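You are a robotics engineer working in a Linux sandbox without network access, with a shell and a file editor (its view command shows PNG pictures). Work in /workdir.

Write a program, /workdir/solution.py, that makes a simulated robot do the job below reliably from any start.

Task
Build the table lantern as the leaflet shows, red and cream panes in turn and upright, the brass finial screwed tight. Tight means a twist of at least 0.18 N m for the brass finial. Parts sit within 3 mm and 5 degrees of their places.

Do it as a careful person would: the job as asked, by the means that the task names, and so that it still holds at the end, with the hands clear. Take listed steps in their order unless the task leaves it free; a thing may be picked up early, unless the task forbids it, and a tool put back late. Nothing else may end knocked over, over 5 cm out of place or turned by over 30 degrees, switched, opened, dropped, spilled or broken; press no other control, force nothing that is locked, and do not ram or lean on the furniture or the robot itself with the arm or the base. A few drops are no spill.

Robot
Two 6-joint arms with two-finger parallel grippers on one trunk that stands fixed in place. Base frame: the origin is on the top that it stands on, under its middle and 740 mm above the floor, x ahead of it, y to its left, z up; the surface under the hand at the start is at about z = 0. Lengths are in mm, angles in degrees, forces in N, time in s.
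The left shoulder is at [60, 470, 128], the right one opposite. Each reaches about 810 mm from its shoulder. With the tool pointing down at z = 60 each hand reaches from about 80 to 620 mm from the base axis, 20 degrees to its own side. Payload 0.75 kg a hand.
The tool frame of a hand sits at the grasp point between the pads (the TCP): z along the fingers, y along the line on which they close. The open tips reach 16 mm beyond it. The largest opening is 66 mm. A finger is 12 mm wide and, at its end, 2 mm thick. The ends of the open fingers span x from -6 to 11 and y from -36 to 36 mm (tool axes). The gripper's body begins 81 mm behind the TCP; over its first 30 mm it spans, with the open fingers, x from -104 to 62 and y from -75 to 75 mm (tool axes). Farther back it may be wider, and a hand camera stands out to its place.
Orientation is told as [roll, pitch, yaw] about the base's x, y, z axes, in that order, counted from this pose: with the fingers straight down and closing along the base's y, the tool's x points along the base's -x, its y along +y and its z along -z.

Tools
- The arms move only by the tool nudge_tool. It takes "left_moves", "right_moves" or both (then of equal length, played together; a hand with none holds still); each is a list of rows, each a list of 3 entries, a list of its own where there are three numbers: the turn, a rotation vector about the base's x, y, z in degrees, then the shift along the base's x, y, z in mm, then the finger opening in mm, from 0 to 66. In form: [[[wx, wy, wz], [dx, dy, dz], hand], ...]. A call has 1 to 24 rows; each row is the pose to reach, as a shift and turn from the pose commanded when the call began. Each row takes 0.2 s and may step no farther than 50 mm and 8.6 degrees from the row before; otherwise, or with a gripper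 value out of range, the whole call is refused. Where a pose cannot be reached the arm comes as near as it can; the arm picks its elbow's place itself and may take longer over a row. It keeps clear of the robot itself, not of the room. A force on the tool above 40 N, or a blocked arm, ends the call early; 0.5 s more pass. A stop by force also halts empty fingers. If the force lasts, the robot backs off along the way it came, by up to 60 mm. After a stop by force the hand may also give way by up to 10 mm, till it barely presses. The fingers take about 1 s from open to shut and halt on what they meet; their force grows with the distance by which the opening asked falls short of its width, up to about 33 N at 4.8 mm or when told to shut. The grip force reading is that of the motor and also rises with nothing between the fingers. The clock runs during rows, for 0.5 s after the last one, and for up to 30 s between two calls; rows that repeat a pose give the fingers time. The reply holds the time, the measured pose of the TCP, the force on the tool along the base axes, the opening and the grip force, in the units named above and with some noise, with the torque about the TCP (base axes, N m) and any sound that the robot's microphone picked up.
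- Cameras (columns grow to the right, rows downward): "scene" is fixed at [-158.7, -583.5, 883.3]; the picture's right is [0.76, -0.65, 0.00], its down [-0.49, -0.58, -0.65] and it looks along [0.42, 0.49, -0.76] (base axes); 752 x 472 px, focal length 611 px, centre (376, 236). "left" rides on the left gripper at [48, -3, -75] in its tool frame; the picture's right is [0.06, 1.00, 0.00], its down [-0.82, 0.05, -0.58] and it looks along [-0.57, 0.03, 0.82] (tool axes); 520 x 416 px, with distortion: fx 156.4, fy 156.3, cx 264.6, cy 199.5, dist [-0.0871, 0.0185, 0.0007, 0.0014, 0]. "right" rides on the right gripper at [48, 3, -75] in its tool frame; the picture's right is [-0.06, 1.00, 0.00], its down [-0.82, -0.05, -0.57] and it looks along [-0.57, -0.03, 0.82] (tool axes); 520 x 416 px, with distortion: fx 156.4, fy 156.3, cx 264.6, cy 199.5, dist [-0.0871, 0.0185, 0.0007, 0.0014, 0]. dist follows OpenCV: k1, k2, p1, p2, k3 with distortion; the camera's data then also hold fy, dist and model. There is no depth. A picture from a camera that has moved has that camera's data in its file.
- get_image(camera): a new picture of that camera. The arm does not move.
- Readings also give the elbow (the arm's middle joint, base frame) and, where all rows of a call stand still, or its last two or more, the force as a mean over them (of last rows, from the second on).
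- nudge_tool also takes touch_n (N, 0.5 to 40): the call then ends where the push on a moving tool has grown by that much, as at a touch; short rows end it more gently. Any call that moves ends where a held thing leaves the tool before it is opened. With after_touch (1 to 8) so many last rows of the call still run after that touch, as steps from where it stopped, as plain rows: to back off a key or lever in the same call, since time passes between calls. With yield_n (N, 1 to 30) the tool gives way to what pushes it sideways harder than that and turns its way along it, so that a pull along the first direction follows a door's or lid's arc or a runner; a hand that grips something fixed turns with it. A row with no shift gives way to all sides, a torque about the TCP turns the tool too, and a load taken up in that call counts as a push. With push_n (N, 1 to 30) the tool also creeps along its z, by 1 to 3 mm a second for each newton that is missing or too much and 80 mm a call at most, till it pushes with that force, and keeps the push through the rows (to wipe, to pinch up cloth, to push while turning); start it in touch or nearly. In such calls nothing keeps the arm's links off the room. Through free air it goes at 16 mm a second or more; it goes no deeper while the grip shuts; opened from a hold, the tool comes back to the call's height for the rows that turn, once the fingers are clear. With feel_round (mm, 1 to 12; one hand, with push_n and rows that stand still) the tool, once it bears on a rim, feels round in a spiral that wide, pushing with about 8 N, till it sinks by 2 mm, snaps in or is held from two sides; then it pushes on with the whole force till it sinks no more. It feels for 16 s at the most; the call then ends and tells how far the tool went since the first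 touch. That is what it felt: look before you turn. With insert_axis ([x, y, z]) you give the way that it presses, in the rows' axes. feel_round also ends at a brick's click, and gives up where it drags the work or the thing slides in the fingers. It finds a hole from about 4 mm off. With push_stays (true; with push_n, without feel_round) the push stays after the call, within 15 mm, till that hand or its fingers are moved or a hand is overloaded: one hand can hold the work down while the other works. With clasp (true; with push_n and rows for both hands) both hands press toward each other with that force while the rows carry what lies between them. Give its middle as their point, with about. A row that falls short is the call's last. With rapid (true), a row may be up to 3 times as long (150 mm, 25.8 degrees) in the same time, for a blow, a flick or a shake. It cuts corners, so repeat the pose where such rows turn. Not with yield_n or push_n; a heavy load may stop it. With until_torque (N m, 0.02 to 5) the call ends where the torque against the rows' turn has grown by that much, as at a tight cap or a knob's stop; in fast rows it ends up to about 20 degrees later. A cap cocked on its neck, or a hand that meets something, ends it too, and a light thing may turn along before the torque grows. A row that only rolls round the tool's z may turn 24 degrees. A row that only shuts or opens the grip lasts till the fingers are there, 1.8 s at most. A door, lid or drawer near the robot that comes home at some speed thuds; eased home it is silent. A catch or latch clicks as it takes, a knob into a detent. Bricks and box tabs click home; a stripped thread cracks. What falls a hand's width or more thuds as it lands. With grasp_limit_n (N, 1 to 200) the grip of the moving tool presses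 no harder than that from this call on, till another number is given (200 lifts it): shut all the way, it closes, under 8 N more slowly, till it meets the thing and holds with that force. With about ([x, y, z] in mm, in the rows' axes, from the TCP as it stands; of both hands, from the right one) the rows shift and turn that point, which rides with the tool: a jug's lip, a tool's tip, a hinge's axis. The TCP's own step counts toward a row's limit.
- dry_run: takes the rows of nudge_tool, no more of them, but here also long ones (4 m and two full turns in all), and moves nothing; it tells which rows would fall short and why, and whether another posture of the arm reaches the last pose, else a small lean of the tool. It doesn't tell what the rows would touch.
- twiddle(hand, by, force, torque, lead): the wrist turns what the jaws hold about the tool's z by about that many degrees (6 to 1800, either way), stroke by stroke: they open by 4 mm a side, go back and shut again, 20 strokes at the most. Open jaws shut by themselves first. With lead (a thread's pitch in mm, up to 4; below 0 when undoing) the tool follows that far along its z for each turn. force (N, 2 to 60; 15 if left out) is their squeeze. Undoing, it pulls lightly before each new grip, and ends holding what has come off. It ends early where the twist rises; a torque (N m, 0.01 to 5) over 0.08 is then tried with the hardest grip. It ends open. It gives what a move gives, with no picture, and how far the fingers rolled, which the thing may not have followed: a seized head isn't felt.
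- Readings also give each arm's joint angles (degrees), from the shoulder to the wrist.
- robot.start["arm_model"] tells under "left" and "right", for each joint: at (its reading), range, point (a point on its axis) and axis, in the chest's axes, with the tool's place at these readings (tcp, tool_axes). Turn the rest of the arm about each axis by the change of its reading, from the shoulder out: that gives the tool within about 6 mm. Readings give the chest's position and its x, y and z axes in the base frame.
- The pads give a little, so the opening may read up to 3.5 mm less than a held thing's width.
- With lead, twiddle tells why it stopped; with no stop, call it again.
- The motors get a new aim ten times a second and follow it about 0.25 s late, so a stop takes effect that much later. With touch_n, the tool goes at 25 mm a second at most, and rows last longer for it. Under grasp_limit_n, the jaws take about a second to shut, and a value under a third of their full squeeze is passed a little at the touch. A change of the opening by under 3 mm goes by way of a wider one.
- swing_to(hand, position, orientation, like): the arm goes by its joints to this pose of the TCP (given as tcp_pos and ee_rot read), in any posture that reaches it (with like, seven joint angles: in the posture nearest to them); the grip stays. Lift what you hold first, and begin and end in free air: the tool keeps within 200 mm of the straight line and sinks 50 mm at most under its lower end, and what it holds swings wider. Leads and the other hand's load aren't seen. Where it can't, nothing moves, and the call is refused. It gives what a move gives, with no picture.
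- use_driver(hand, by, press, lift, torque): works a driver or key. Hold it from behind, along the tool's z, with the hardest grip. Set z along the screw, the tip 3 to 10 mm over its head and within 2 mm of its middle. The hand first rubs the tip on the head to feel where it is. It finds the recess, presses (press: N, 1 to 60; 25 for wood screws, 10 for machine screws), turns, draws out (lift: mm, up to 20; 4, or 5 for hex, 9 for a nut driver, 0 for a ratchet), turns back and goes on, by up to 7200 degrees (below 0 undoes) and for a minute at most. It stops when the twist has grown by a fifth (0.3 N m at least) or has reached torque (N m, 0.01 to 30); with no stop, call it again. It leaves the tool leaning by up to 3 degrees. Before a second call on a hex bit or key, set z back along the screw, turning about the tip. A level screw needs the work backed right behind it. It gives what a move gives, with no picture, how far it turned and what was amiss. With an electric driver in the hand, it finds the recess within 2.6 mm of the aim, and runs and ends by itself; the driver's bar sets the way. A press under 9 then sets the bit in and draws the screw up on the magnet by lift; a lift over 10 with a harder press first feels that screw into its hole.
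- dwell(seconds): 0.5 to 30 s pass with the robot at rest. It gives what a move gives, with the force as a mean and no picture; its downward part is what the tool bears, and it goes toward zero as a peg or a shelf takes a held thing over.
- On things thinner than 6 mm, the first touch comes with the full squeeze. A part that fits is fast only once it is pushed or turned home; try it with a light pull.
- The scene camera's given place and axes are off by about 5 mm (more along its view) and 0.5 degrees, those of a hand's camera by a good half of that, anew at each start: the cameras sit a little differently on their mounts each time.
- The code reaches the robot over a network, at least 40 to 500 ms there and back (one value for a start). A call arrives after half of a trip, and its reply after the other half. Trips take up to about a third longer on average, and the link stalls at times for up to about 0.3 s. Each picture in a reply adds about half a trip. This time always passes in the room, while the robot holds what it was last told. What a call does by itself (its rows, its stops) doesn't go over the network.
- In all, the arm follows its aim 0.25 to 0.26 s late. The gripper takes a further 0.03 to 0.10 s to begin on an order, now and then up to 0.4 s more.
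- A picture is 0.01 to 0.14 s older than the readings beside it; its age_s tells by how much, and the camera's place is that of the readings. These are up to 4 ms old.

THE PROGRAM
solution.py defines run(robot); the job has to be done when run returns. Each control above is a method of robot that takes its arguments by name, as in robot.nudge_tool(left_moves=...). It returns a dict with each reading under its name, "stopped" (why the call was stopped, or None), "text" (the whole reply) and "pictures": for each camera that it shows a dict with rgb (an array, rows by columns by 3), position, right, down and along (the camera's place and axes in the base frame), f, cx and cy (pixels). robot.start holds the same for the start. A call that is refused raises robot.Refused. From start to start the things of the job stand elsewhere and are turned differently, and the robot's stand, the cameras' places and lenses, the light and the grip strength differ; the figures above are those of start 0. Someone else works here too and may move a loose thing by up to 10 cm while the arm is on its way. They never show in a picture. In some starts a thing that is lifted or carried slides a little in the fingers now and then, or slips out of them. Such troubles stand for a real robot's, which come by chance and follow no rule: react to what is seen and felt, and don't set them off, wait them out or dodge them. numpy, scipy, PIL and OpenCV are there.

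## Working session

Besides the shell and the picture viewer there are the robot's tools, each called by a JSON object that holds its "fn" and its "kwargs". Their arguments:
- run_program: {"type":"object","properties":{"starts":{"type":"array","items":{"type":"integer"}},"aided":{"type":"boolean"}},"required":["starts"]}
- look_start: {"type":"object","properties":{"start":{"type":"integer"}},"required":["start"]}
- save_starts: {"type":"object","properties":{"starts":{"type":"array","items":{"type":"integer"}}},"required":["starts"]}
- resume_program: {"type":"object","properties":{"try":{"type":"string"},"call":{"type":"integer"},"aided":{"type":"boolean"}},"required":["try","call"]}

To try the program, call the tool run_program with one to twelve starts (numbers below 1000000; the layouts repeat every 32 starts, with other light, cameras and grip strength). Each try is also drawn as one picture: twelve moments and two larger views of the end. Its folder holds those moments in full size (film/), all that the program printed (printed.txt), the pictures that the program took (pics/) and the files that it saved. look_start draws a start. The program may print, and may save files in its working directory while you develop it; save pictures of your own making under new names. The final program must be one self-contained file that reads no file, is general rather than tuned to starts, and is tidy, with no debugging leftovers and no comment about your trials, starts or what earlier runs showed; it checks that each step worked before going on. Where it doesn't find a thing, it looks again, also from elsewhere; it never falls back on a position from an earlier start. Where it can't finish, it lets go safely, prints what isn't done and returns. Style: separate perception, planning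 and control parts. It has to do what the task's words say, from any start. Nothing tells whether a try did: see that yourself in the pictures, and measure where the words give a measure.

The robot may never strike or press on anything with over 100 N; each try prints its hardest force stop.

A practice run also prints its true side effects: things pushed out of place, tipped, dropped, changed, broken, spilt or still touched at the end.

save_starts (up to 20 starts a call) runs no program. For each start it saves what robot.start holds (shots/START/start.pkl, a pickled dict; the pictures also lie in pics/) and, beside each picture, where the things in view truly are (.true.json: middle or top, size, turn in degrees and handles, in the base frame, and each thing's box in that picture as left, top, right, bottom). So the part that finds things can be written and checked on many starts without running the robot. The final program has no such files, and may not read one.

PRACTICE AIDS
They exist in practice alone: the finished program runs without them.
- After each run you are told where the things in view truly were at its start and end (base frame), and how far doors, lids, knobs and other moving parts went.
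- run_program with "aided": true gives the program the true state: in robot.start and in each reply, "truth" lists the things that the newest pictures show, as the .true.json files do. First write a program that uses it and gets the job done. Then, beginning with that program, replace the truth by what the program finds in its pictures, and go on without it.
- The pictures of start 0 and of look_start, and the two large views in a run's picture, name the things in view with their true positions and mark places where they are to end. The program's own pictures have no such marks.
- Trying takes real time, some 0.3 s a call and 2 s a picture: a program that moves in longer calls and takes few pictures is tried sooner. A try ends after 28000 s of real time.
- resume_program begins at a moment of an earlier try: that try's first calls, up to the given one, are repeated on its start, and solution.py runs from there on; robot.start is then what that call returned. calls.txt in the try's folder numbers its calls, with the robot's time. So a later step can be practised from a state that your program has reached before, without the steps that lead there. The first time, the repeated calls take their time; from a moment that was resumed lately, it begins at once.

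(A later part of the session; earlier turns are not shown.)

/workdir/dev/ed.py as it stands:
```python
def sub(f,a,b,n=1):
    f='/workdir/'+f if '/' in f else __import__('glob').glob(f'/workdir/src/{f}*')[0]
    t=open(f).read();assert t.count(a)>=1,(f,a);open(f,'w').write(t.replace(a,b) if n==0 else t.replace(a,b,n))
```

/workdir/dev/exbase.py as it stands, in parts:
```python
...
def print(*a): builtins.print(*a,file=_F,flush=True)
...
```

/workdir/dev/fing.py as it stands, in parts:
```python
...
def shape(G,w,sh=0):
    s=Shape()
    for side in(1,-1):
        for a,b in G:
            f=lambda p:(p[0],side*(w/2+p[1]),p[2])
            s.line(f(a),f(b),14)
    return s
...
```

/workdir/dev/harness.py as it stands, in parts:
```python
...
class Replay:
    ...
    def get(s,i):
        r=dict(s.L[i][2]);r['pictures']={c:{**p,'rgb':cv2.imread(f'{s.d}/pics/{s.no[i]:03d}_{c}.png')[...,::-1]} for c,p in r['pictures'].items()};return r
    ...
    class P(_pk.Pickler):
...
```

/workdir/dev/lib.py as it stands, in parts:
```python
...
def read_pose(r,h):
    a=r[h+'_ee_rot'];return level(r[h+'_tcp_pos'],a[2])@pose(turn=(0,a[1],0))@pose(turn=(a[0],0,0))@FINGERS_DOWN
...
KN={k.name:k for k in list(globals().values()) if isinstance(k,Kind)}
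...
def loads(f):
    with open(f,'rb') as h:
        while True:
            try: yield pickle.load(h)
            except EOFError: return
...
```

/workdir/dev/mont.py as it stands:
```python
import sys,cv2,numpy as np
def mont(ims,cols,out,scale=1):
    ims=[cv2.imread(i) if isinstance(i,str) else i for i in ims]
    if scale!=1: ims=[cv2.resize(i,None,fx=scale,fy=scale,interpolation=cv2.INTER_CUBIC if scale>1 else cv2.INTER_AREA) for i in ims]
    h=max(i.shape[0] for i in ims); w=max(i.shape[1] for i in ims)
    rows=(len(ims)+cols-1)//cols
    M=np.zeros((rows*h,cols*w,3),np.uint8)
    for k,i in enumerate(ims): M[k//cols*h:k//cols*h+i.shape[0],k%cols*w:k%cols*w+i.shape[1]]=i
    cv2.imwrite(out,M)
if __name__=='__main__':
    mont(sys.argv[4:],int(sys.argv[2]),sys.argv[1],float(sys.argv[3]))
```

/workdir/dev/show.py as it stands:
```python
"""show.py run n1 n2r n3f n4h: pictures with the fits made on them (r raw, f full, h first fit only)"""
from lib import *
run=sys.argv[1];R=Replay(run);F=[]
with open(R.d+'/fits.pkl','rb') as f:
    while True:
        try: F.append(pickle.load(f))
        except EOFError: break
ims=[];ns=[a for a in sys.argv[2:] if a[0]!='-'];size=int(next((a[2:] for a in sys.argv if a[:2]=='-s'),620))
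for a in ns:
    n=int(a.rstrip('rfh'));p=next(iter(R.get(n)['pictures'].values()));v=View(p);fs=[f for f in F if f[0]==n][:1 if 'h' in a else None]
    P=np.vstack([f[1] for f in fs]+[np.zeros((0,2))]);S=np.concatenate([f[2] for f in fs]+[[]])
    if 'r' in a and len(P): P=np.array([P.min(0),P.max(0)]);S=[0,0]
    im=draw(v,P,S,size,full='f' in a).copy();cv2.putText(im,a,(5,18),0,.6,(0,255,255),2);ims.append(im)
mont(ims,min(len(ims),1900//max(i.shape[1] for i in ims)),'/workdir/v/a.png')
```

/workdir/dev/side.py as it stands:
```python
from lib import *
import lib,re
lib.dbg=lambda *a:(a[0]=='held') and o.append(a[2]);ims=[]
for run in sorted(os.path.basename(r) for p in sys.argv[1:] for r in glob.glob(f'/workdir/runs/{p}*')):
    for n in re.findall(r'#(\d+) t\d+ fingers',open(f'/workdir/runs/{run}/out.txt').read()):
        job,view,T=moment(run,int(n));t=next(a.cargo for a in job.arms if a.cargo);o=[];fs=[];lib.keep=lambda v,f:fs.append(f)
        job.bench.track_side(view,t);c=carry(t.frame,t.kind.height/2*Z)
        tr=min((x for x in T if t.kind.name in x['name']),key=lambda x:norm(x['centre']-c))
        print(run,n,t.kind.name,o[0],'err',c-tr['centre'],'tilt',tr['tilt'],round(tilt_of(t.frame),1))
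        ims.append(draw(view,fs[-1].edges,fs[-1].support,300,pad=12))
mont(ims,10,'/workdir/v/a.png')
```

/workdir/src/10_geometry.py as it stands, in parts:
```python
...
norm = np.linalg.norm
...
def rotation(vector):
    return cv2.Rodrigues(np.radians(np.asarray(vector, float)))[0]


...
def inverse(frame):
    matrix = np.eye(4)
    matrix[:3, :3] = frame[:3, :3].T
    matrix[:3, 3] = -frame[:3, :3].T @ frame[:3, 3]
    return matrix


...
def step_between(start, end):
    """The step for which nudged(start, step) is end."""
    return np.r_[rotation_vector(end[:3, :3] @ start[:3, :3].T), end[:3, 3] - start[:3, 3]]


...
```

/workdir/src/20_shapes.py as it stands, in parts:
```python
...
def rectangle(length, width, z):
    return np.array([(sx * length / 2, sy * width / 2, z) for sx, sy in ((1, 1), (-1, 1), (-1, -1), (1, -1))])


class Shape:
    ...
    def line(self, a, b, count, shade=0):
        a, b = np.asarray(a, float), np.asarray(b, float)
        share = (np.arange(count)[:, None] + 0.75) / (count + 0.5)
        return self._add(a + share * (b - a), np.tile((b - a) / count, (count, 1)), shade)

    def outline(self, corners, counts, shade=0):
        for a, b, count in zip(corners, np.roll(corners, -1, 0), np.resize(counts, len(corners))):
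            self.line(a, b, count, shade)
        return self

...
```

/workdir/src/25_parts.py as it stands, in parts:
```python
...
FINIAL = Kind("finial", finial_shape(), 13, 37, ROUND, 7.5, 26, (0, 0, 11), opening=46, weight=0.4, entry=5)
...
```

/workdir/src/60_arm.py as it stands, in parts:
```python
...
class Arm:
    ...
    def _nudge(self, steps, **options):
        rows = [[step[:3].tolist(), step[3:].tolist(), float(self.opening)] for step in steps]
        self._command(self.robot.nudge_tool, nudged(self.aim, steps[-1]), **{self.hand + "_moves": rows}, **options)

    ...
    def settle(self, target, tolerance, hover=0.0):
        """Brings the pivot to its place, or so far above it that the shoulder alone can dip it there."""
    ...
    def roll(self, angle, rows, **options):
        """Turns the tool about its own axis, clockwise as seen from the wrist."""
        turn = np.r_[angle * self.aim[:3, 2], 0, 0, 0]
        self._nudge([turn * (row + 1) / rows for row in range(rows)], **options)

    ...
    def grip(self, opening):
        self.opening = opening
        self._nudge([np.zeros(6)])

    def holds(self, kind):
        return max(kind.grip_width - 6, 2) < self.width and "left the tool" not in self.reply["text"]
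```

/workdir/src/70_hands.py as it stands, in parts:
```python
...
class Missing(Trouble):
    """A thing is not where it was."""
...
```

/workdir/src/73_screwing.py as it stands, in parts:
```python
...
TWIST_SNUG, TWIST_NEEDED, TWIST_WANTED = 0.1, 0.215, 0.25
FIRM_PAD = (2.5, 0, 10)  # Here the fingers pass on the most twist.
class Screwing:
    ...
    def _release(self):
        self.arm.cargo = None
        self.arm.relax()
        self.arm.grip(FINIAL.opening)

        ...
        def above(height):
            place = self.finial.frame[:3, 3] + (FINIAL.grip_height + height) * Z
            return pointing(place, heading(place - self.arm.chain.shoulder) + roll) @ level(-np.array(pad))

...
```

```bash
cd /workdir; cat > dev/tq3.py <<'EOF'
from lib import *
import re
for d in sorted(r for p in sys.argv[1:] for r in glob.glob(f'runs/{p}*')):
    t=open(d+'/out.txt').read();L=list(loads(d+'/log.pkl'))
    for n in map(int,re.findall(r'#(\d+) t\d+ TIGHTEN',t)):
        h='left' if 'left_moves' in L[n][1] else 'right';i1=max(i for i in range(n) if len(L[i][1].get(h+'_moves',[]))==1)
        R=[L[i][2] for i in range(i1,n+1)];P=[read_pose(r,h) for r in R];F=np.array([r[h+'_ft_force'] for r in R])@P[0][:3,:3]
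        print(d[-3:],n,'tq',np.array([r[h+'_ft_torque'][2] for r in R]),'w',np.array([r[h+'_width'] for r in R]),'\n     roll',np.array([step_between(P[0],p)[2] for p in P]).round(1),'shift',(inverse(P[0])@P[-1])[:3,3].round(1),'dF',(F[-1]-F[0]).round())
EOF
python dev/tq3.py 020_start12[0157] 019_start11[068]; python dev/show.py 020_start120 670r 686r 699r 714r -s450 2>&1 | tail -1; grep -E "own finial" runs/020_start120/out.txt | tail -6 | cut -c1-50
```

```text
110 664 tq [-0.04  0.09  0.28  0.33] w [24.7 24.7 24.7 24.7] 
     roll [ 0.  -2.8 -5.9 -9.3] shift [-0.1 -0.4 -1. ] dF [ 4. -1. -3.]
116 647 tq [0.   0.13 0.19 0.2  0.19 0.19 0.29 0.28] w [25.  25.  25.  25.  24.7 24.5 24.4 24.4] 
     roll [  0.   -2.8  -5.8  -9.6 -13.1 -16.8 -19.6 -22.9] shift [ 0.2  0.2 -1.6] dF [-2.  0.  1.]
118 756 tq [0.01 0.11 0.16 0.2  0.11 0.24 0.25 0.3 ] w [25.1 25.1 25.1 24.7 24.3 24.3 24.3 24.3] 
     roll [  0.   -2.6  -5.8  -9.3 -13.2 -16.4 -19.6 -22.8] shift [-0.5 -0.7 -1.1] dF [ 9. -3. -5.]
120 678 tq [-0.02  0.12  0.16  0.17  0.17  0.15  0.07] w [25.  25.  25.  25.  25.  24.8 24.6] 
     roll [  0.   -2.4  -5.1  -8.  -11.  -14.5 -17.4] shift [ 0.1 -0.1 -0.5] dF [ 1. -2. -1.]
120 693 tq [-0.05  0.15  0.13  0.21  0.18  0.13  0.05] w [25.  25.  25.  25.  25.  24.8 24.6] 
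     roll [  0.   -2.3  -5.3  -8.1 -11.1 -14.2 -17.7] shift [-0.3  0.1 -0.9] dF [ 4. -3.  1.]
120 706 tq [0.   0.1  0.21 0.17 0.22 0.15 0.1 ] w [25.  25.  25.  25.  25.  25.  24.8] 
     roll [  0.   -2.3  -5.   -7.8 -11.1 -14.1 -17.5] shift [-0.7 -0.1 -0.5] dF [-2.  1.  3.]
120 721 tq [-0.01  0.05  0.1   0.26  0.19  0.19] w [25. 25. 25. 25. 25. 25.] 
     roll [  0.   -2.5  -5.6  -7.9 -11.2 -14.2] shift [ 0.1 -0.2 -0.6] dF [ 5. -3. -1.]
121 643 tq [0.01 0.12 0.19 0.2  0.17 0.1 ] w [25.2 25.2 25.2 25.2 24.8 24.5] 
     roll [  0.   -2.   -5.1  -7.9 -10.9 -14.4] shift [ 0.3  0.4 -0.6] dF [10. -4. -4.]
121 658 tq [0.   0.14 0.14 0.16 0.14 0.1  0.14 0.22 0.3 ] w [25.2 25.2 25.2 25.2 24.8 24.8 24.5 24.5 24.5] 
     roll [  0.   -2.4  -5.1  -8.1 -11.  -14.7 -17.2 -20.  -22.6] shift [-0.9 -0.7 -1.6] dF [ 2. -0. -1.]
125 629 tq [0.01 0.14 0.02 0.11 0.13 0.17 0.23 0.25 0.29] w [25.1 24.7 24.7 24.3 24.3 24.3 24.3 24.3 24.3] 
     roll [  0.   -2.6  -5.6  -8.3 -11.2 -14.  -16.6 -19.7 -22.7] shift [-0.2 -0.8 -0.8] dF [ 1.  0. -3.]
127 712 tq [-0.07  0.08  0.15  0.17  0.22  0.12  0.09] w [24.9 24.9 24.9 24.9 24.9 24.6 24.4] 
     roll [  0.   -2.5  -5.5  -8.3 -11.2 -14.4 -17.3] shift [-0.2 -0.5 -0.9] dF [-1.  1.  2.]
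127 723 tq [0.03 0.16 0.19 0.25 0.3 ] w [24.9 24.9 24.9 24.9 24.9] 
     roll [  0.   -2.2  -5.   -7.7 -10.6] shift [ 0.1 -0.3 -1.1] dF [ 2. -1. -3.]
StopIteration
#668 t1159   own finial 0.6 44 [ 0.13 -0.04 -0.   
#670 t1162   own finial 0.63 41 [-0.02  0.04 -0.  
#683 t1178   own finial 0.63 40 [ 0.02  0.06 -0.  
#698 t1198   own finial 0.6 40 [ 0.2   0.13 -0.   
#713 t1217   own finial 0.63 40 [-0.02 -0.03  0.  
#729 t1235   own finial 0.63 44 [ 0.04 -0.19  0.  
```

```bash
cd /workdir/dev; cat > /tmp/e.py <<'EOF'
from ed import sub
sub('73_','''        """Turns on in small steps, then eases off so that the posts stand straight again; gives the twist reached."""
''','''        """Turns on in small steps, then eases off so that the posts stand straight again; gives the twist reached.

        The fingers may slide over the finial's corners at first; they hold once they lie on its flats.
        """
''')
sub('73_','''            self.arm.roll(3, 3)
''','''            self.arm.roll(3, 3, FIRM_PAD)
''')
sub('73_','''            gain = max(np.mean(twists[-2:]), twists[-1] - 0.04) - reached
            reached += max(gain, 0)
            if reached >= TWIST_WANTED or gain < (0 if reached >= TWIST_NEEDED else -0.05):
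''','''            reached = max(reached, np.mean(twists[-2:]), twists[-1] - 0.04)
            if reached >= TWIST_WANTED:
''')
sub('73_','self.arm.roll(-2.5, 2)','self.arm.roll(-2.5, 2, FIRM_PAD)')
sub('73_','FIRM_PAD = (2.5, 0, 10)','FIRM_PAD = (3, 0, 11.5)')
sub('60_','''    def roll(self, angle, rows, **options):
        """Turns the tool about its own axis, clockwise as seen from the wrist."""
        turn = np.r_[angle * self.aim[:3, 2], 0, 0, 0]
        self._nudge([turn * (row + 1) / rows for row in range(rows)], **options)
''','''    def roll(self, angle, rows, point=(0, 0, 0), **options):
        """Turns the tool about its z axis through a point of its own, clockwise as seen from the wrist."""
        axes, turns = self.aim[:3, :3], np.linspace(0, angle * Z, rows + 1)[1:]
        self._nudge([np.r_[axes @ turn, axes @ (point - rotation(turn) @ point)] for turn in turns], **options)
''')
sub('73_','''        self.arm.settle(above(0), 0.7)
        self.arm.grip(0)
        if not self.arm.holds(FINIAL):
            self._release()
            raise Missing(self.finial)
''','''        for height in (0, 2, 4):  # Too low, the fingers close on the roof's collar, which is wider.
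            self.arm.settle(above(height), 0.7)
            self.arm.grip(0)
            if self.arm.holds(FINIAL) and self.arm.width < FINIAL.grip_width + 1:
                return
            self._release()
        raise Missing(self.finial)
''')
EOF
PYTHONPATH=. python /tmp/e.py; cd ..; cat > dev/lean.py <<'EOF'
from lib import *
import re
num=lambda s:[float(x) for x in re.findall(r'-?\d+\.?\d*',s)];rows=[]
for d in sorted(r for p in sys.argv[1:] for r in glob.glob(f'runs/{p}*')):
    L=list(loads(d+'/log.pkl'));t=open(d+'/out.txt').read();adds=[(int(n),k) for n,k in re.findall(r'#(\d+) t\d+ ADD (\w+)',t)]
    for m in re.finditer(r'#(\d+) t\d+ LEFT pane \[(.*)\]\n.*TRUE \[(.*?)\].*tilt (\d+)',t):
        n=int(m[1]);c=np.array(num(m[3]));se=num(re.findall(r'SEATED pane \[(.*)\]',t[:m.start()])[-1]);tl=int(m[4]);ev=[]
        for i in range(n,len(L)):
            for x in (L[i][2].get('truth') or []) if L[i][0]=='get_image' else []:
                if 'pane' in x['name'] and norm(x['centre']-c)<8 and (x['tilt']>1)!=(tl>1): tl=x['tilt'];a=[a for a in adds if a[0]<i][-1];ev.append(f'{a[1]}+{i-a[0]}:{tl}')
        rows.append((int(m[4]),se[0],se[4],num(m[2])[0],num(m[2])[4],ev))
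for r in sorted(rows,key=lambda r:r[2]-np.radians(r[1])*95): print(f'{r[2]-np.radians(r[1])*95:+.1f}>{r[0]}({r[4]-np.radians(r[3])*104:+.1f})'+''.join(r[5]),end=' ')
EOF
python dev/lean.py 019 020; echo;  awk -v a=370 -v b=456 '{n=substr($1,2)+0} n>=a && n<=b' runs/020_start122/out.txt | grep -E "ADD|TAP|TRUE|SEATED|GRASP" | sed 's/  */ /g' | cut -c1-120 | tail -32
```

```text
-2.2>0(+0.3) -2.2>0(+0.1) -1.9>2(-1.1) -1.6>0(-0.5) -1.5>0(+1.6) -1.5>2(+0.3)roof+31:0 -1.5>0(-0.3) -1.4>0(+0.1) -1.4>0(-0.4) -1.3>2(+0.3)roof+32:0 -1.3>0(+0.2) -1.3>0(+0.6) -1.2>0(-0.3)pane+25:2 -1.2>0(-0.6) -1.2>0(-0.7) -1.1>2(+0.3)finial+28:0finial+125:2 -1.1>2(-0.5)finial+96:1 -1.1>0(-0.6) -1.1>0(-0.5) -1.0>2(+0.6) -1.0>2(-0.1) -1.0>0(+0.0) -1.0>0(+0.2) -1.0>0(-0.0) -1.0>0(-0.4)finial+87:3 -0.9>0(+0.7)finial+130:3 -0.9>0(-0.1) -0.9>0(-0.1) -0.8>0(-0.1) -0.8>0(+0.2) -0.8>0(-0.3) -0.8>2(-2.2) -0.8>0(+0.3)finial+38:3 -0.8>0(+0.1) -0.7>0(+0.1)finial+91:2finial+106:0 -0.7>3(-0.8) -0.7>0(-0.4) -0.7>2(+0.2) -0.7>0(+0.1)pane+26:3 -0.7>0(-1.6) -0.7>0(-0.5) -0.7>0(-0.1) -0.7>0(+0.0) -0.6>0(-0.5) -0.6>0(+1.1) -0.6>0(-0.2) -0.6>3(-0.3) -0.6>0(+0.0) -0.6>0(+0.0) -0.5>2(-0.4) -0.5>0(+0.5)finial+46:3 -0.5>0(-0.3) -0.5>0(-0.7) -0.5>0(+0.3) -0.5>0(+0.1) -0.4>0(+0.7) -0.4>0(+0.6) -0.4>0(+0.3) -0.3>2(-1.1) -0.3>0(+0.1) -0.3>0(+1.3) -0.3>0(-0.0)finial+113:2 -0.3>0(+0.5) -0.3>0(+1.0) -0.3>0(-0.7) -0.3>3(+1.3) -0.3>0(-0.1) -0.2>0(-0.6) -0.2>0(+0.1) -0.2>2(+0.5) -0.1>0(+0.2) -0.1>3(+1.1) -0.0>0(-0.3) -0.0>2(+1.5) -0.0>3(-0.4) -0.0>0(-0.8)pane+57:3 -0.0>0(+0.0) +0.0>2(-0.7) +0.0>0(+0.2) +0.0>2(+0.2)finial+52:0 +0.0>0(-0.4)finial+96:2finial+114:0 +0.1>0(-0.1) +0.1>2(+1.2) +0.1>1(+0.7) +0.3>0(-0.2) +0.5>0(-0.2) +0.6>3(-1.6) +0.6>0(+0.0)finial+95:2 +0.6>0(+0.2) +0.6>0(+0.2) +0.6>0(-0.0) +0.6>0(+0.5)finial+97:3 +0.7>0(-0.5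) +0.7>0(+0.1) +0.7>1(+1.1) +0.7>0(+0.5) +0.7>0(+0.1)finial+95:2 +0.7>0(+0.6) +0.7>0(-0.0) +0.8>0(-0.0) +0.8>3(+1.5) +1.0>0(+0.6) 
#372 t703 GRASP pane [-0.19 -0.1 0.11 -0.47 0.46 -0.78] width 3.9
#379 t719 TRUE [238.0, -64.0, 226.0] [174.0, 279.0] tilt 0 yaw -180.0 mine [234.34 -59.81 225.56] 0.07
#393 t749 TAP pane [0. 0.] [ 0.73 0.75 17.58] [-0.39 0.11 0.13 -0.72 -0.54 9.2 ]
#393 t749 TRUE [297.0, -42.0, 67.0] [15.0, 120.0] tilt 1 yaw -109.0 mine [296.44 -39.11 71.76] 70.56
#396 t753 SEATED pane [ 0.31 -0.28 0.12 -0.14 -0.05 3.92]
#396 t753 TRUE [297.0, -42.0, 62.0] [10.0, 114.0] tilt 0 yaw -109.0 mine [296.41 -39.03 66.52] 70.52
#398 t756 SEATED pane [ 0.22 -0.26 0.1 -0.26 -0.27 3.93]
#398 t756 TRUE [297.0, -42.0, 62.0] [10.0, 114.0] tilt 0 yaw -109.0 mine [296.25 -39.21 66.55] 70.55
#404 t774 TRUE [238.0, -64.0, 223.0] [171.0, 275.0] tilt 0 yaw -180.0 mine [235.04 -59.82 227.24] 0.07
#416 t800 TAP pane [0. 0.] [ 0.22 0.52 16.69] [-0.65 0.21 -0.03 -0.69 -0.49 8.86]
#416 t800 TRUE [297.0, -42.0, 67.0] [14.0, 119.0] tilt 1 yaw -109.0 mine [296.08 -38.7 71.35] 70.37
#419 t805 SEATED pane [ 0.4 -0.36 -0.11 -0.17 0.49 4.29]
#419 t805 TRUE [297.0, -42.0, 62.0] [10.0, 114.0] tilt 0 yaw -109.0 mine [296.54 -38.7 66.79] 70.32
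#421 t807 SEATED pane [ 0.33 -0.33 -0.05 -0.26 0.42 4.17]
#421 t807 TRUE [297.0, -42.0, 62.0] [10.0, 114.0] tilt 0 yaw -109.0 mine [296.42 -38.7 66.76] 70.36
#427 t826 TRUE [237.0, -64.0, 223.0] [171.0, 275.0] tilt 0 yaw -180.0 mine [234.89 -59.83 227.12] 0.17
#444 t861 TAP pane [0. 0.] [-0.87 -0.5 15.79] [-0.44 -0.02 0.09 -1.1 -1.31 8.34]
#444 t861 TRUE [296.0, -43.0, 66.0] [14.0, 118.0] tilt 0 yaw -109.0 mine [295.47 -39.7 70.88] 70.54
#447 t866 SEATED pane [ 0.4 -0.39 0.04 -0.3 -0.13 4.24]
#447 t866 TRUE [297.0, -43.0, 62.0] [10.0, 114.0] tilt 0 yaw -109.0 mine [296.22 -39.28 66.78] 70.44
#449 t868 SEATED pane [ 0.36 -0.38 0.06 -0.3 -0.18 4.26]
#449 t868 TRUE [297.0, -43.0, 62.0] [10.0, 114.0] tilt 0 yaw -109.0 mine [296.32 -39.26 66.86] 70.49
#455 t886 TRUE [238.0, -64.0, 222.0] [170.0, 274.0] tilt 0 yaw -180.0 mine [235.02 -59.45 222.54] 0.27
```

```bash
cd /workdir; sed -i 's/^        job,view,T=moment(run,int(n));t=next(a.cargo for a in job.arms if a.cargo);/        job,view,T=moment(run,int(n));t=next(a.cargo for a in job.arms if a.cargo)\n        if t.kind.name not in os.environ.get("K","pane post"): continue\n        /; s/support,300,pad/support,int(os.environ.get("S",300)),pad/; s/^mont(ims,10/mont(ims[:int(os.environ.get("N",30))],10/' dev/side.py; K=pane S=620 N=5 python dev/side.py 020_start12[24] 019_start114
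```

```text
019_start114 324 pane [0.87 0.87 0.87 0.87] err [ 0.1   1.75 -0.08] tilt 0 0.1
019_start114 405 pane [0.73 0.73 0.73 0.73] err [3.07 2.39 2.67] tilt 0 0.7
020_start122 379 pane [0.74 0.69 0.74 0.69] err [-3.72  4.19 -0.16] tilt 0 0.1
020_start122 404 pane [0.71 0.71 0.71 0.71] err [-2.82  4.18  4.43] tilt 0 0.6
020_start122 427 pane [0.7  0.7  0.67 0.7 ] err [-2.22  4.17  4.67] tilt 0 0.2
020_start122 455 pane [0.69 0.69 0.7  0.69] err [-3.04  4.55  0.04] tilt 0 0.5
020_start124 401 pane [0.65 0.65 0.65 0.65] err [-0.96 -0.59 -0.44] tilt 1 1.7
020_start124 511 pane [0.29 0.29 0.29 0.31] err [0.96 0.08 8.51] tilt 1 0.1
020_start124 535 pane [0.28 0.48 0.47 0.34] err [-1.62  0.83 -1.05] tilt 1 1.8
```

View /workdir/v/a.png

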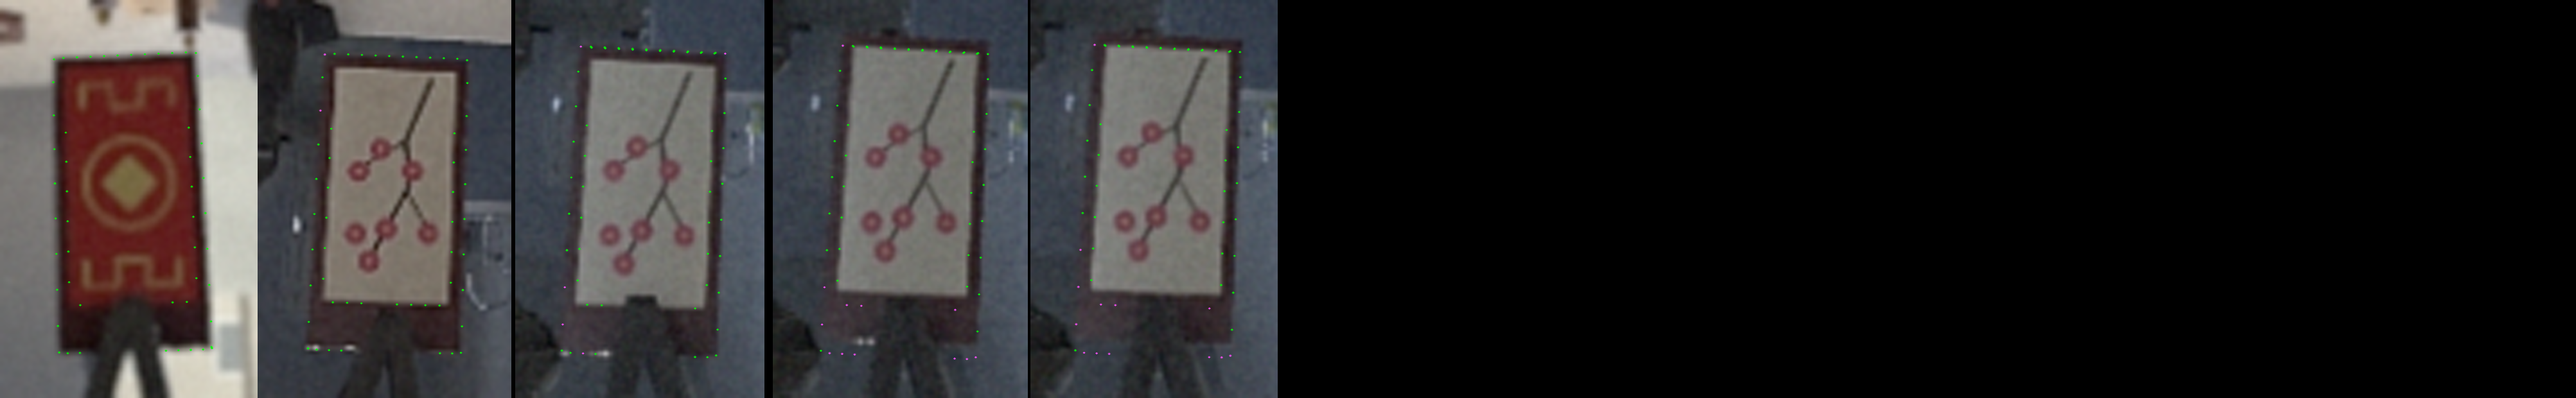

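```bash
cd /workdir/dev; cat > /tmp/e.py <<'EOF'
from ed import sub
sub('25_','''    for corner in rectangle(44, 5, 0):
        shape.line(corner + 20 * Z, corner + 88 * Z, 6).line(corner + 88 * Z, corner * Y + 88 * Z, 4)
''','''    for y in (2.5, -2.5):
        shape.outline(np.array([(-22, y, 4.3), (22, y, 4.3), (22, y, 88), (-22, y, 88)]), [8, 7])
''')
EOF
PYTHONPATH=. python /tmp/e.py; cd ..; K=pane S=330 N=30 python dev/side.py 019 020 | cut -c5-; python dev/stats.py 019 020 | grep -E "tap z|seated z|own|track"
```

```text
start110 356 pane [0.72 0.72 0.72 0.72] err [ 5.66  1.73 -0.49] tilt 0 0.4
start110 405 pane [0.53 0.54 0.54 0.53] err [ 5.35  2.23 -0.56] tilt 0 0.2
start112 329 pane [0.56 0.58 0.56 0.57] err [ 0.63  3.14 -0.8 ] tilt 0 0.4
start114 324 pane [0.82 0.83 0.82 0.83] err [ 0.14  1.75 -0.03] tilt 0 0.2
start114 405 pane [0.74 0.74 0.74 0.74] err [3.09 2.39 3.26] tilt 0 0.5
start115 426 pane [0.71 0.71 0.71 0.71] err [ 2.29  0.24 -1.31] tilt 1 0.8
start116 352 pane [0.72 0.72 0.72 0.72] err [-2.71  2.09 -1.28] tilt 0 0.1
start116 456 pane [0.62 0.63 0.62 0.62] err [-2.91  1.78  0.21] tilt 0 0.3
start118 463 pane [0.65 0.65 0.64 0.64] err [ 2.3   0.44 -0.54] tilt 0 0.5
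start119 374 pane [0.71 0.71 0.71 0.71] err [-0.6   2.78 -0.57] tilt 1 0.9
start111 351 pane [0.75 0.74 0.75 0.74] err [3.46 6.99 1.44] tilt 0 0.4
start117 351 pane [0.74 0.74 0.64 0.74] err [ 1.29 -2.06 -0.63] tilt 1 0.1
start120 401 pane [0.74 0.73 0.64 0.73] err [ 4.58 -1.17  0.01] tilt 0 0.2
start121 352 pane [0.71 0.71 0.71 0.63] err [-2.72  0.58 -1.07] tilt 0 0.1
start122 379 pane [0.76 0.76 0.76 0.76] err [-3.71  4.19 -0.  ] tilt 0 0.2
start122 404 pane [0.64 0.71 0.71 0.7 ] err [-2.82  4.19 -0.14] tilt 0 0.5
start122 427 pane [0.63 0.7  0.7  0.63] err [-2.25  4.2   0.18] tilt 0 0.3
start122 455 pane [0.62 0.72 0.62 0.72] err [-3.07  4.55  0.21] tilt 0 0.4
start124 401 pane [0.68 0.68 0.59 0.68] err [-0.95 -0.59 -0.39] tilt 1 1.8
start124 511 pane [0.29 0.49 0.49 0.35] err [-3.13  0.11  0.26] tilt 1 2.1
start124 535 pane [0.27 0.51 0.52 0.52] err [-1.59  0.83 -0.96] tilt 1 1.5
start125 341 pane [0.68 0.68 0.68 0.6 ] err [ 4.49 -1.21 -1.73] tilt 0 0.3
start126 362 pane [0.69 0.69 0.6  0.69] err [2.28 2.47 0.48] tilt 0 0.2
start127 342 pane [0.39 0.57 0.57 0.58] err [-0.96  0.96  0.4 ] tilt 0 0.9
start127 374 pane [0.72 0.72 0.62 0.72] err [-1.46  1.04 -0.26] tilt 0 0.4
start127 451 pane [0.61 0.7  0.7  0.69] err [-1.41  2.01 -0.86] tilt 0 0.3
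start128 357 pane [0.7  0.7  0.59 0.7 ] err [ 7.99 -1.08 -0.46] tilt 0 0.2
start128 430 pane [0.38 0.55 0.56 0.56] err [ 7.23 -0.22 -0.53] tilt 0 0.2
held move crown frame    91 [ 0.02  0.02  0.08  0.52 14.04]
held q crown frame       91 [0.12 0.58 0.71 0.79 0.82]
own candle               19 [0.63 0.69 0.75 0.79 0.81]
own crown frame          17 [0.71 0.71 0.77 0.79 0.8 ]
own pane                 102 [0.33 0.4  0.53 0.67 0.69]
own post                 105 [0.37 0.47 0.58 0.69 0.73]
own roof                 17 [0.58 0.6  0.68 0.7  0.7 ]
own shade                18 [0.5  0.6  0.76 0.82 0.83]
seated tilt crown frame  18 [0.06 0.06 0.14 0.33 0.41]
seated xy crown frame    18 [0.1  0.26 0.99 2.31 2.82]
seated z candle          19 [0.39 0.4  0.66 1.11 1.29]
seated z crown frame     18 [0.43 0.46 1.04 1.7  2.78]
seated z finial          17 [-1.37 -0.69 -0.13  0.75  0.92]
seated z pane            125 [-2.56 -1.28 -0.34  6.35 10.5 ]
seated z post            128 [-1.44 -0.44  0.7   7.41  7.97]
seated z roof            17 [-0.04  0.05  0.59  1.49  1.95]
seated z shade           18 [-0.38 -0.33 -0.12  0.56  0.88]
tap z candle             19 [1.31 2.34 4.15 5.4  5.65]
tap z crown frame        22 [2.2  3.96 6.32 7.6  8.53]
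tap z finial             17 [-0.42 -0.24  0.32  2.25  2.32]
tap z pane               123 [ 5.42  6.79  9.33 11.91 12.43]
tap z post               136 [ 6.42  7.3   9.55 13.54 14.8 ]
tap z roof               21 [2.54 2.88 4.56 6.83 6.84]
tap z shade              18 [0.45 1.76 4.11 5.21 5.52]
track base               1966 [0.21 0.51 0.66 0.81 0.86]
track candle             46 [0.01 0.38 0.5  0.64 0.66]
track crown frame        36 [0.08 0.46 0.66 0.7  0.71]
track finial             46 [0.38 0.41 0.53 0.62 0.71]
track pane rack          211 [0.39 0.53 0.65 0.72 0.77]
track post rack          263 [0.37 0.42 0.57 0.69 0.76]
track roof               34 [0.53 0.56 0.66 0.7  0.71]
track shade              61 [0.06 0.49 0.59 0.66 0.68]
```

View /workdir/v/a.png

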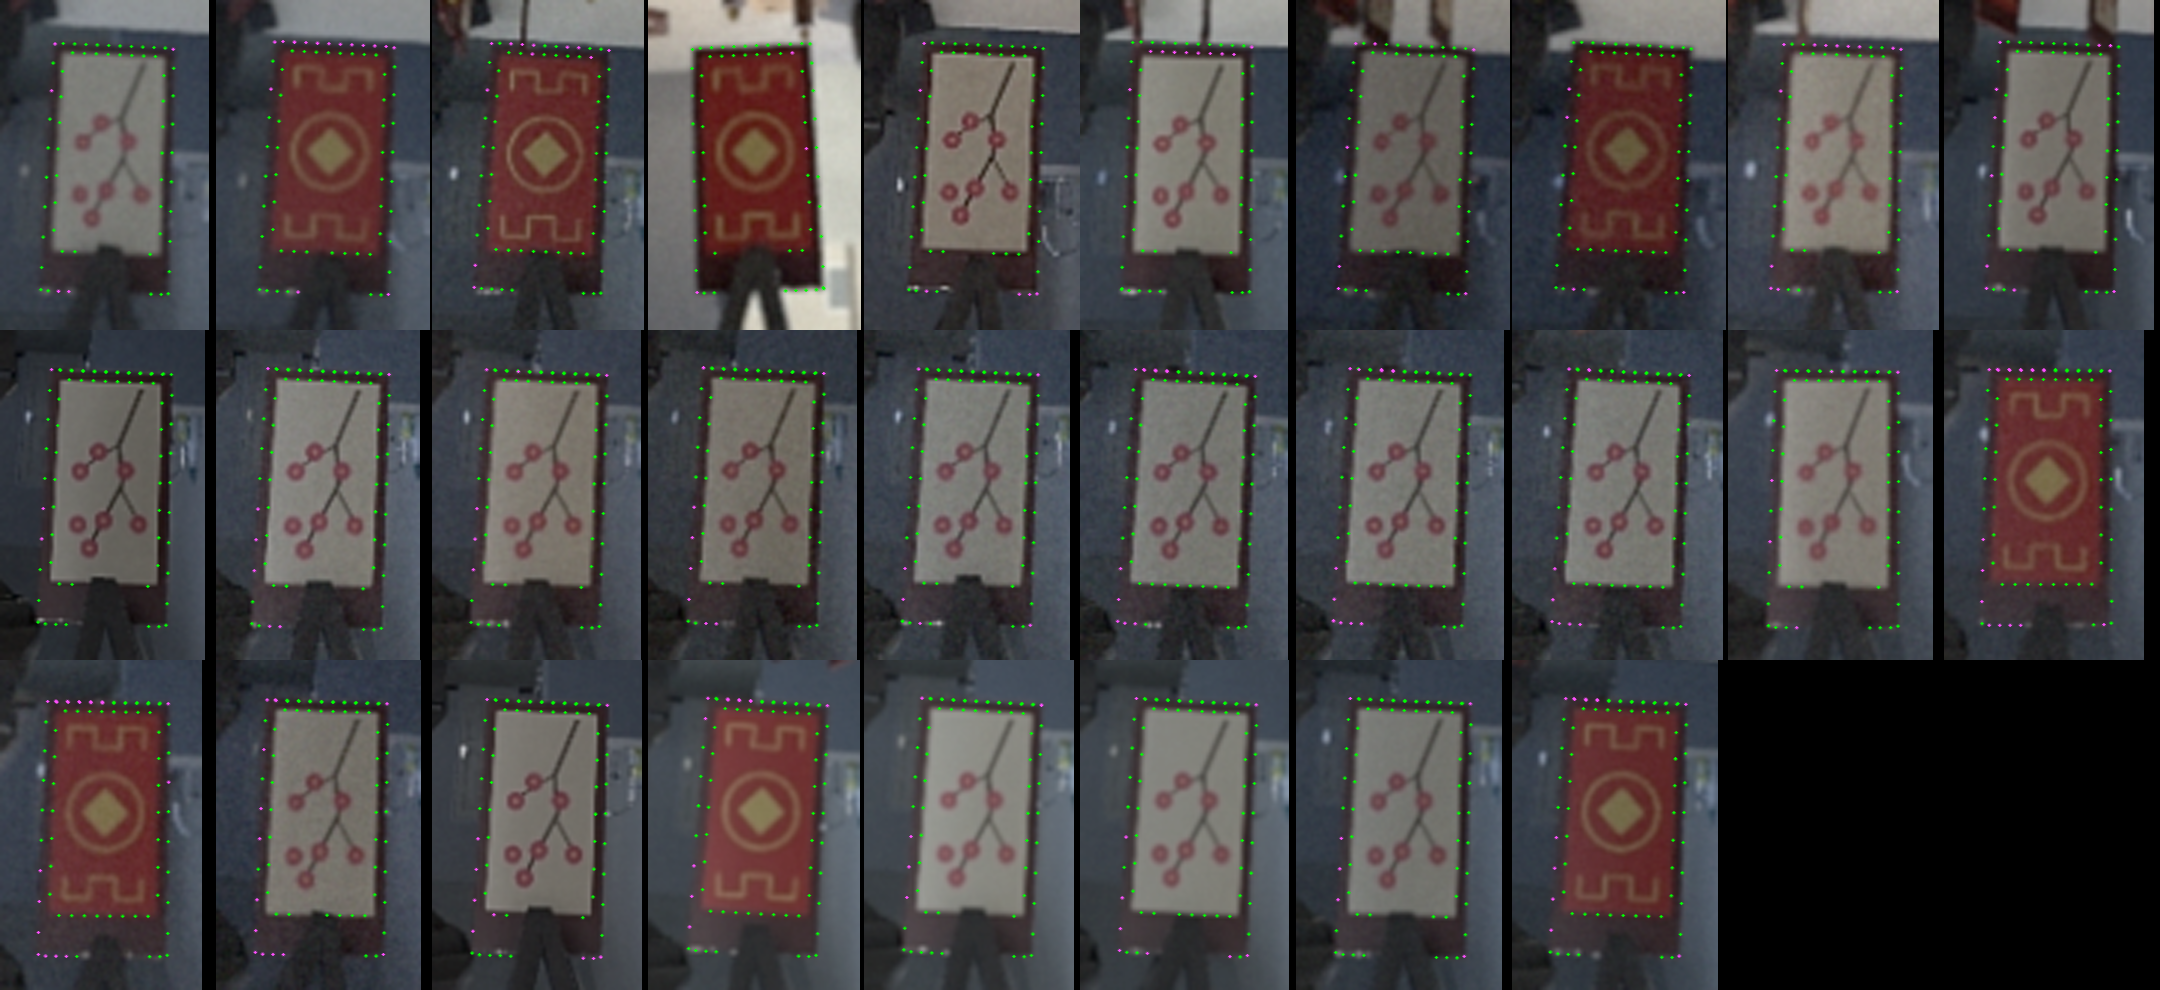

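```bash
cd /workdir; cat > dev/slid.py <<'EOF'
from lib import *
import re
for d in sorted(r for p in sys.argv[1:] for r in glob.glob(f'runs/{p}*')):
    L=list(loads(d+'/log.pkl'));t=open(d+'/out.txt').read()
    for n,k in re.findall(r'#(\d+) t\d+ GRASP (\w+)',t):
        n=int(n);h='left' if 'left_moves' in L[n][1] else 'right';o=[];K=next(v for q,v in KN.items() if q.startswith(k))
        for i in range(n-1,len(L)):
            if i>n and L[i][1].get(h+'_moves',[[0,0,0]])[-1][2]>0: break
            if h+'_tcp_pos' in L[i][2]: P=read_pose(L[i][2],h)
            if L[i][0]=='get_image' and L[i][1]['camera']!='scene':
                T=[x for x in L[i][2].get('truth') or [] if k in x['name'] and 'rack' not in x['name']]
                if T:
                    x=min(T,key=lambda x:norm((x['centre']-P[:3,3])*(1,1,.3)))
                    if norm((x['centre']-P[:3,3])[:2])<30: o.append((i-n,round(P[2,3]),round(x['centre'][2]-P[2,3]+K.grip_height+K.pad[2]-K.height/2),x['tilt']))
        if o and (np.ptp([a[2] for a in o])>4 or max(a[3] for a in o)>3): print(d[5:],n,k,' '.join(f'+{a}@{b}:{c}'+(f't{e}' if e>2 else '') for a,b,c,e in o[:9]))
EOF
python dev/slid.py 019 020
```

```text
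019_start110 211 post +-1@130:-21 +2@136:-1 +5@240:-1 +7@141:-1 +9@128:-1 +12@121:0 +14@110:0
019_start110 349 pane +2@134:3 +7@254:2 +11@239:5t6 +13@139:4 +15@124:3 +22@116:3 +24@108:3
019_start110 383 pane +2@134:2 +4@235:4t6 +6@140:-1 +8@127:0 +11@118:-1 +14@112:-1 +16@112:-1 +22@252:-1 +26@238:-1t6
019_start112 192 post +-1@111:-2 +2@136:-1 +5@236:-2t4 +7@142:-2 +9@126:-2 +13@118:-2 +15@111:-2
019_start112 216 post +-1@111:-2 +2@137:-1 +5@240:-4t6 +7@141:-3 +9@131:-3 +18@119:-3 +20@113:-3
019_start112 247 post +2@137:-2 +5@245:-3t6 +7@141:-3 +9@127:-3 +12@121:-2 +14@112:-3
019_start113 180 post +2@137:-2 +6@257:-2 +11@235:-2 +13@137:-2 +15@121:-2 +21@115:-2 +24@112:-3 +26@112:-3 +33@256:-2t3
019_start114 377 pane +2@137:0 +5@236:-4 +7@143:-4 +9@129:-3 +17@119:-5 +20@114:-4 +22@114:-4 +28@254:-4 +32@238:-4
019_start114 495 roof +2@80:1 +5@235:1t4 +8@182:2 +17@171:2 +20@168:1
019_start115 166 post +-1@108:1 +2@138:-3 +7@253:1 +12@226:2 +14@130:2 +16@119:2 +21@110:3 +24@108:2 +26@107:3t3
019_start115 272 post +2@137:-2 +5@238:3 +7@139:2 +9@126:2 +12@115:2 +14@107:2
019_start115 320 post +-1@108:0 +2@137:-3 +5@236:2t4 +7@138:3 +9@123:3 +14@115:2 +16@106:3
019_start115 346 post +-1@106:3 +2@136:-1 +5@235:3t4 +7@137:3 +9@126:3 +12@117:3 +14@106:3
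019_start116 234 post +-1@113:-4 +2@139:-5 +5@245:-6t4 +7@145:-5 +9@130:-6 +15@123:-6 +17@115:-6
019_start116 261 post +2@138:-3 +5@248:-7t4 +7@144:-6 +9@133:-5 +18@124:-5 +20@114:-6
019_start118 166 post +2@134:0 +7@256:2 +12@230:3 +14@129:4 +16@120:3 +20@111:4 +23@106:3 +25@106:3 +32@252:2
019_start118 325 post +2@136:-1 +5@233:2t4 +7@138:1 +9@124:1 +14@117:1 +16@108:1
019_start118 351 post +2@135:1 +5@241:3t6 +7@137:3 +9@123:3 +15@115:3 +17@107:2
019_start118 379 post +2@134:1 +5@234:3t6 +7@139:3 +9@124:4 +14@114:4 +16@106:3
019_start119 254 post +2@138:-3 +5@240:-4t4 +7@144:-2 +9@125:-2 +18@119:-2 +20@112:-3
019_start119 287 post +2@137:-2 +5@246:-3t4 +7@141:-2 +9@128:-3 +17@123:-3 +19@112:-3
020_start111 265 post +2@138:-3 +5@244:-8t4 +7@146:-6 +9@133:-6 +11@122:-6 +13@115:-6
020_start111 399 pane +2@136:2 +5@238:6 +7@141:6 +9@122:7 +18@114:7 +20@106:7
020_start111 428 pane +-1@107:4 +2@135:3 +5@243:-1 +7@148:-2 +9@131:-1 +13@124:-2 +15@112:-2
020_start117 244 post +2@132:1 +5@239:3t4 +7@137:3 +9@124:2 +15@115:2 +17@107:2
020_start117 271 post +2@135:0 +5@234:2t4 +7@139:2 +9@129:2 +12@115:2 +14@108:1
020_start117 425 pane +-1@115:-4 +2@142:-5 +5@246:-9 +7@151:-8 +9@138:-8 +18@132:-9 +25@131:-8 +27@120:-9
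020_start120 250 post +-1@112:-3 +2@136:-2 +5@239:-1t4 +7@140:-1 +9@127:-1 +12@120:-2 +14@111:-2
020_start120 276 post +2@136:-1 +5@234:0t6 +7@142:-1 +9@126:-1 +18@117:0 +20@110:0t3
020_start120 306 post +-1@110:-1 +2@137:-2 +5@243:-1t6 +7@142:0 +9@126:0 +16@119:-1 +18@110:-2
020_start121 151 post +-1@110:-1 +2@134:0 +5@238:0t4 +7@140:-1 +9@126:0 +13@116:0 +15@110:-1
020_start121 238 post +2@134:1 +5@236:1t6 +7@138:2 +9@124:1 +11@118:1 +13@108:1
020_start121 263 post +2@134:0 +5@237:0t6 +7@137:-1 +9@123:-1 +18@118:-1 +20@110:-1
020_start122 253 post +2@139:-4 +5@242:-6t6 +7@147:-7 +9@132:-7 +11@121:-6 +13@116:-7
020_start122 275 post +-1@116:-7 +2@138:-2 +5@246:-9 +7@154:-9 +9@133:-8 +17@131:-8 +25@131:-8 +35@128:-8 +37@118:-9
020_start122 372 pane +2@134:3 +7@272:3 +11@237:-1 +13@140:-1 +15@128:-1 +21@118:-2 +24@112:-2 +26@112:-2 +32@273:-1
020_start124 283 post +2@137:-3 +5@239:-6t4 +7@140:-6 +9@129:-5 +15@124:-4 +17@114:-5
020_start124 314 post +2@136:-3 +5@245:-4t5 +7@150:-5 +9@132:-5 +14@123:-5 +16@114:-5
020_start125 334 pane +-1@116:-5 +2@139:-1 +7@278:-2 +12@248:-5 +14@149:-5 +16@135:-6 +24@129:-5 +26@117:-6
020_start125 391 pane +-1@117:-6 +2@139:-1 +5@242:-3 +7@145:-4 +9@133:-4 +11@127:-4 +17@124:-4 +19@115:-4
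020_start126 244 post +2@136:-2 +5@234:3 +7@138:2 +9@124:2 +15@116:3 +17@107:2
020_start126 439 pane +-1@110:2 +2@138:2 +5@237:1t5 +7@139:1 +9@126:1 +17@121:1 +19@110:1
020_start126 475 crown +2@69:1 +5@178:4 +8@162:5 +14@155:0 +17@154:0
020_start126 545 finial +2@48:0 +5@210:4 +7@195:5 +12@186:5 +14@183:5
020_start127 317 pane +-1@112:-1 +2@137:0 +4@240:-6 +6@142:-7 +8@129:-7 +13@120:-6 +16@118:-7 +18@118:-7 +25@278:-7
020_start127 367 pane +-1@118:-7 +2@137:0 +7@275:0 +12@240:0 +14@141:0 +16@126:1 +24@122:0 +26@111:0
020_start127 482 pane +2@137:0 +5@240:0t6 +7@142:0 +9@130:0 +18@124:0 +23@119:-2 +25@111:0
020_start128 207 post +2@136:-1 +5@238:1t4 +7@139:-1 +9@127:-1 +12@118:-1 +14@110:-1
020_start128 264 post +2@136:0 +5@237:1t4 +7@138:1 +9@129:0 +18@122:0 +24@120:0 +26@109:0
020_start128 406 pane +-1@111:0 +2@137:1 +5@242:-4 +7@142:-7 +9@126:-7 +13@120:-8 +16@118:-7 +18@119:-7 +24@272:-7
020_start128 519 roof +2@80:1 +5@234:-4 +8@187:-5 +11@179:-4 +14@175:-5
```

```bash
cd /workdir; ls; ls src dev; wc -l src/*; cat dev/build.py
```

```text
dev
pics
runs
shots
solution.py
src
start0
v
dev:
bases.pkl
big.py
build.py
cal1.pkl
cal1.py
cal2.pkl
cal2.py
cal3.py
cal4.py
cal5.py
cal6.py
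ed.py
end.py
ex10.py
ex11.py
ex12.py
ex13.py
ex14.py
ex15.py
ex8.py
ex9.py
exbase.py
exlib.py
fing.pkl
fing.py
force.py
geo.py
geo2.py
harness.py
inch.py
inch2.py
inch3.py
j10.py
j2.py
j3.py
j4.py
j5.py
j6.py
j7.py
j8.py
j9.py
joints.py
kin.py
lay.pkl
lay.py
lean.py
lib.py
main.py
map.py
mont.py
moved.py
path.py
plot.py
resume.txt
show.py
side.py
simplan.py
slid.py
slips.py
slips2.py
stack.py
stats.py
susp.py
t.py
t1.py
t2.py
t3.py
t4.py
t5.py
tfind.py
tq.py
tq2.py
tq3.py
tw.py

src:
00_head.py
10_geometry.py
15_chain.py
20_shapes.py
25_parts.py
27_hand.py
30_fit.py
35_calibration.py
45_bench.py
48_find.py
50_plan.py
60_arm.py
70_hands.py
72_fitting.py
73_screwing.py
75_scout.py
80_job.py
   13 src/00_head.py
   94 src/10_geometry.py
   44 src/15_chain.py
   99 src/20_shapes.py
  142 src/25_parts.py
   31 src/27_hand.py
  197 src/30_fit.py
   76 src/35_calibration.py
  133 src/45_bench.py
  134 src/48_find.py
  230 src/50_plan.py
  174 src/60_arm.py
  130 src/70_hands.py
   87 src/72_fitting.py
   99 src/73_screwing.py
   99 src/75_scout.py
  172 src/80_job.py
 1954 total
"""build.py [extra files]: solution.py = src + extras"""
import sys,glob
t='\n\n\n'.join(open(f).read().strip('\n') for f in sorted(glob.glob('/workdir/src/*.py'))+sys.argv[1:])+'\n'
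compile(t,'solution.py','exec');open('/workdir/solution.py','w').write(t);print(len(t.splitlines()),'lines')
```

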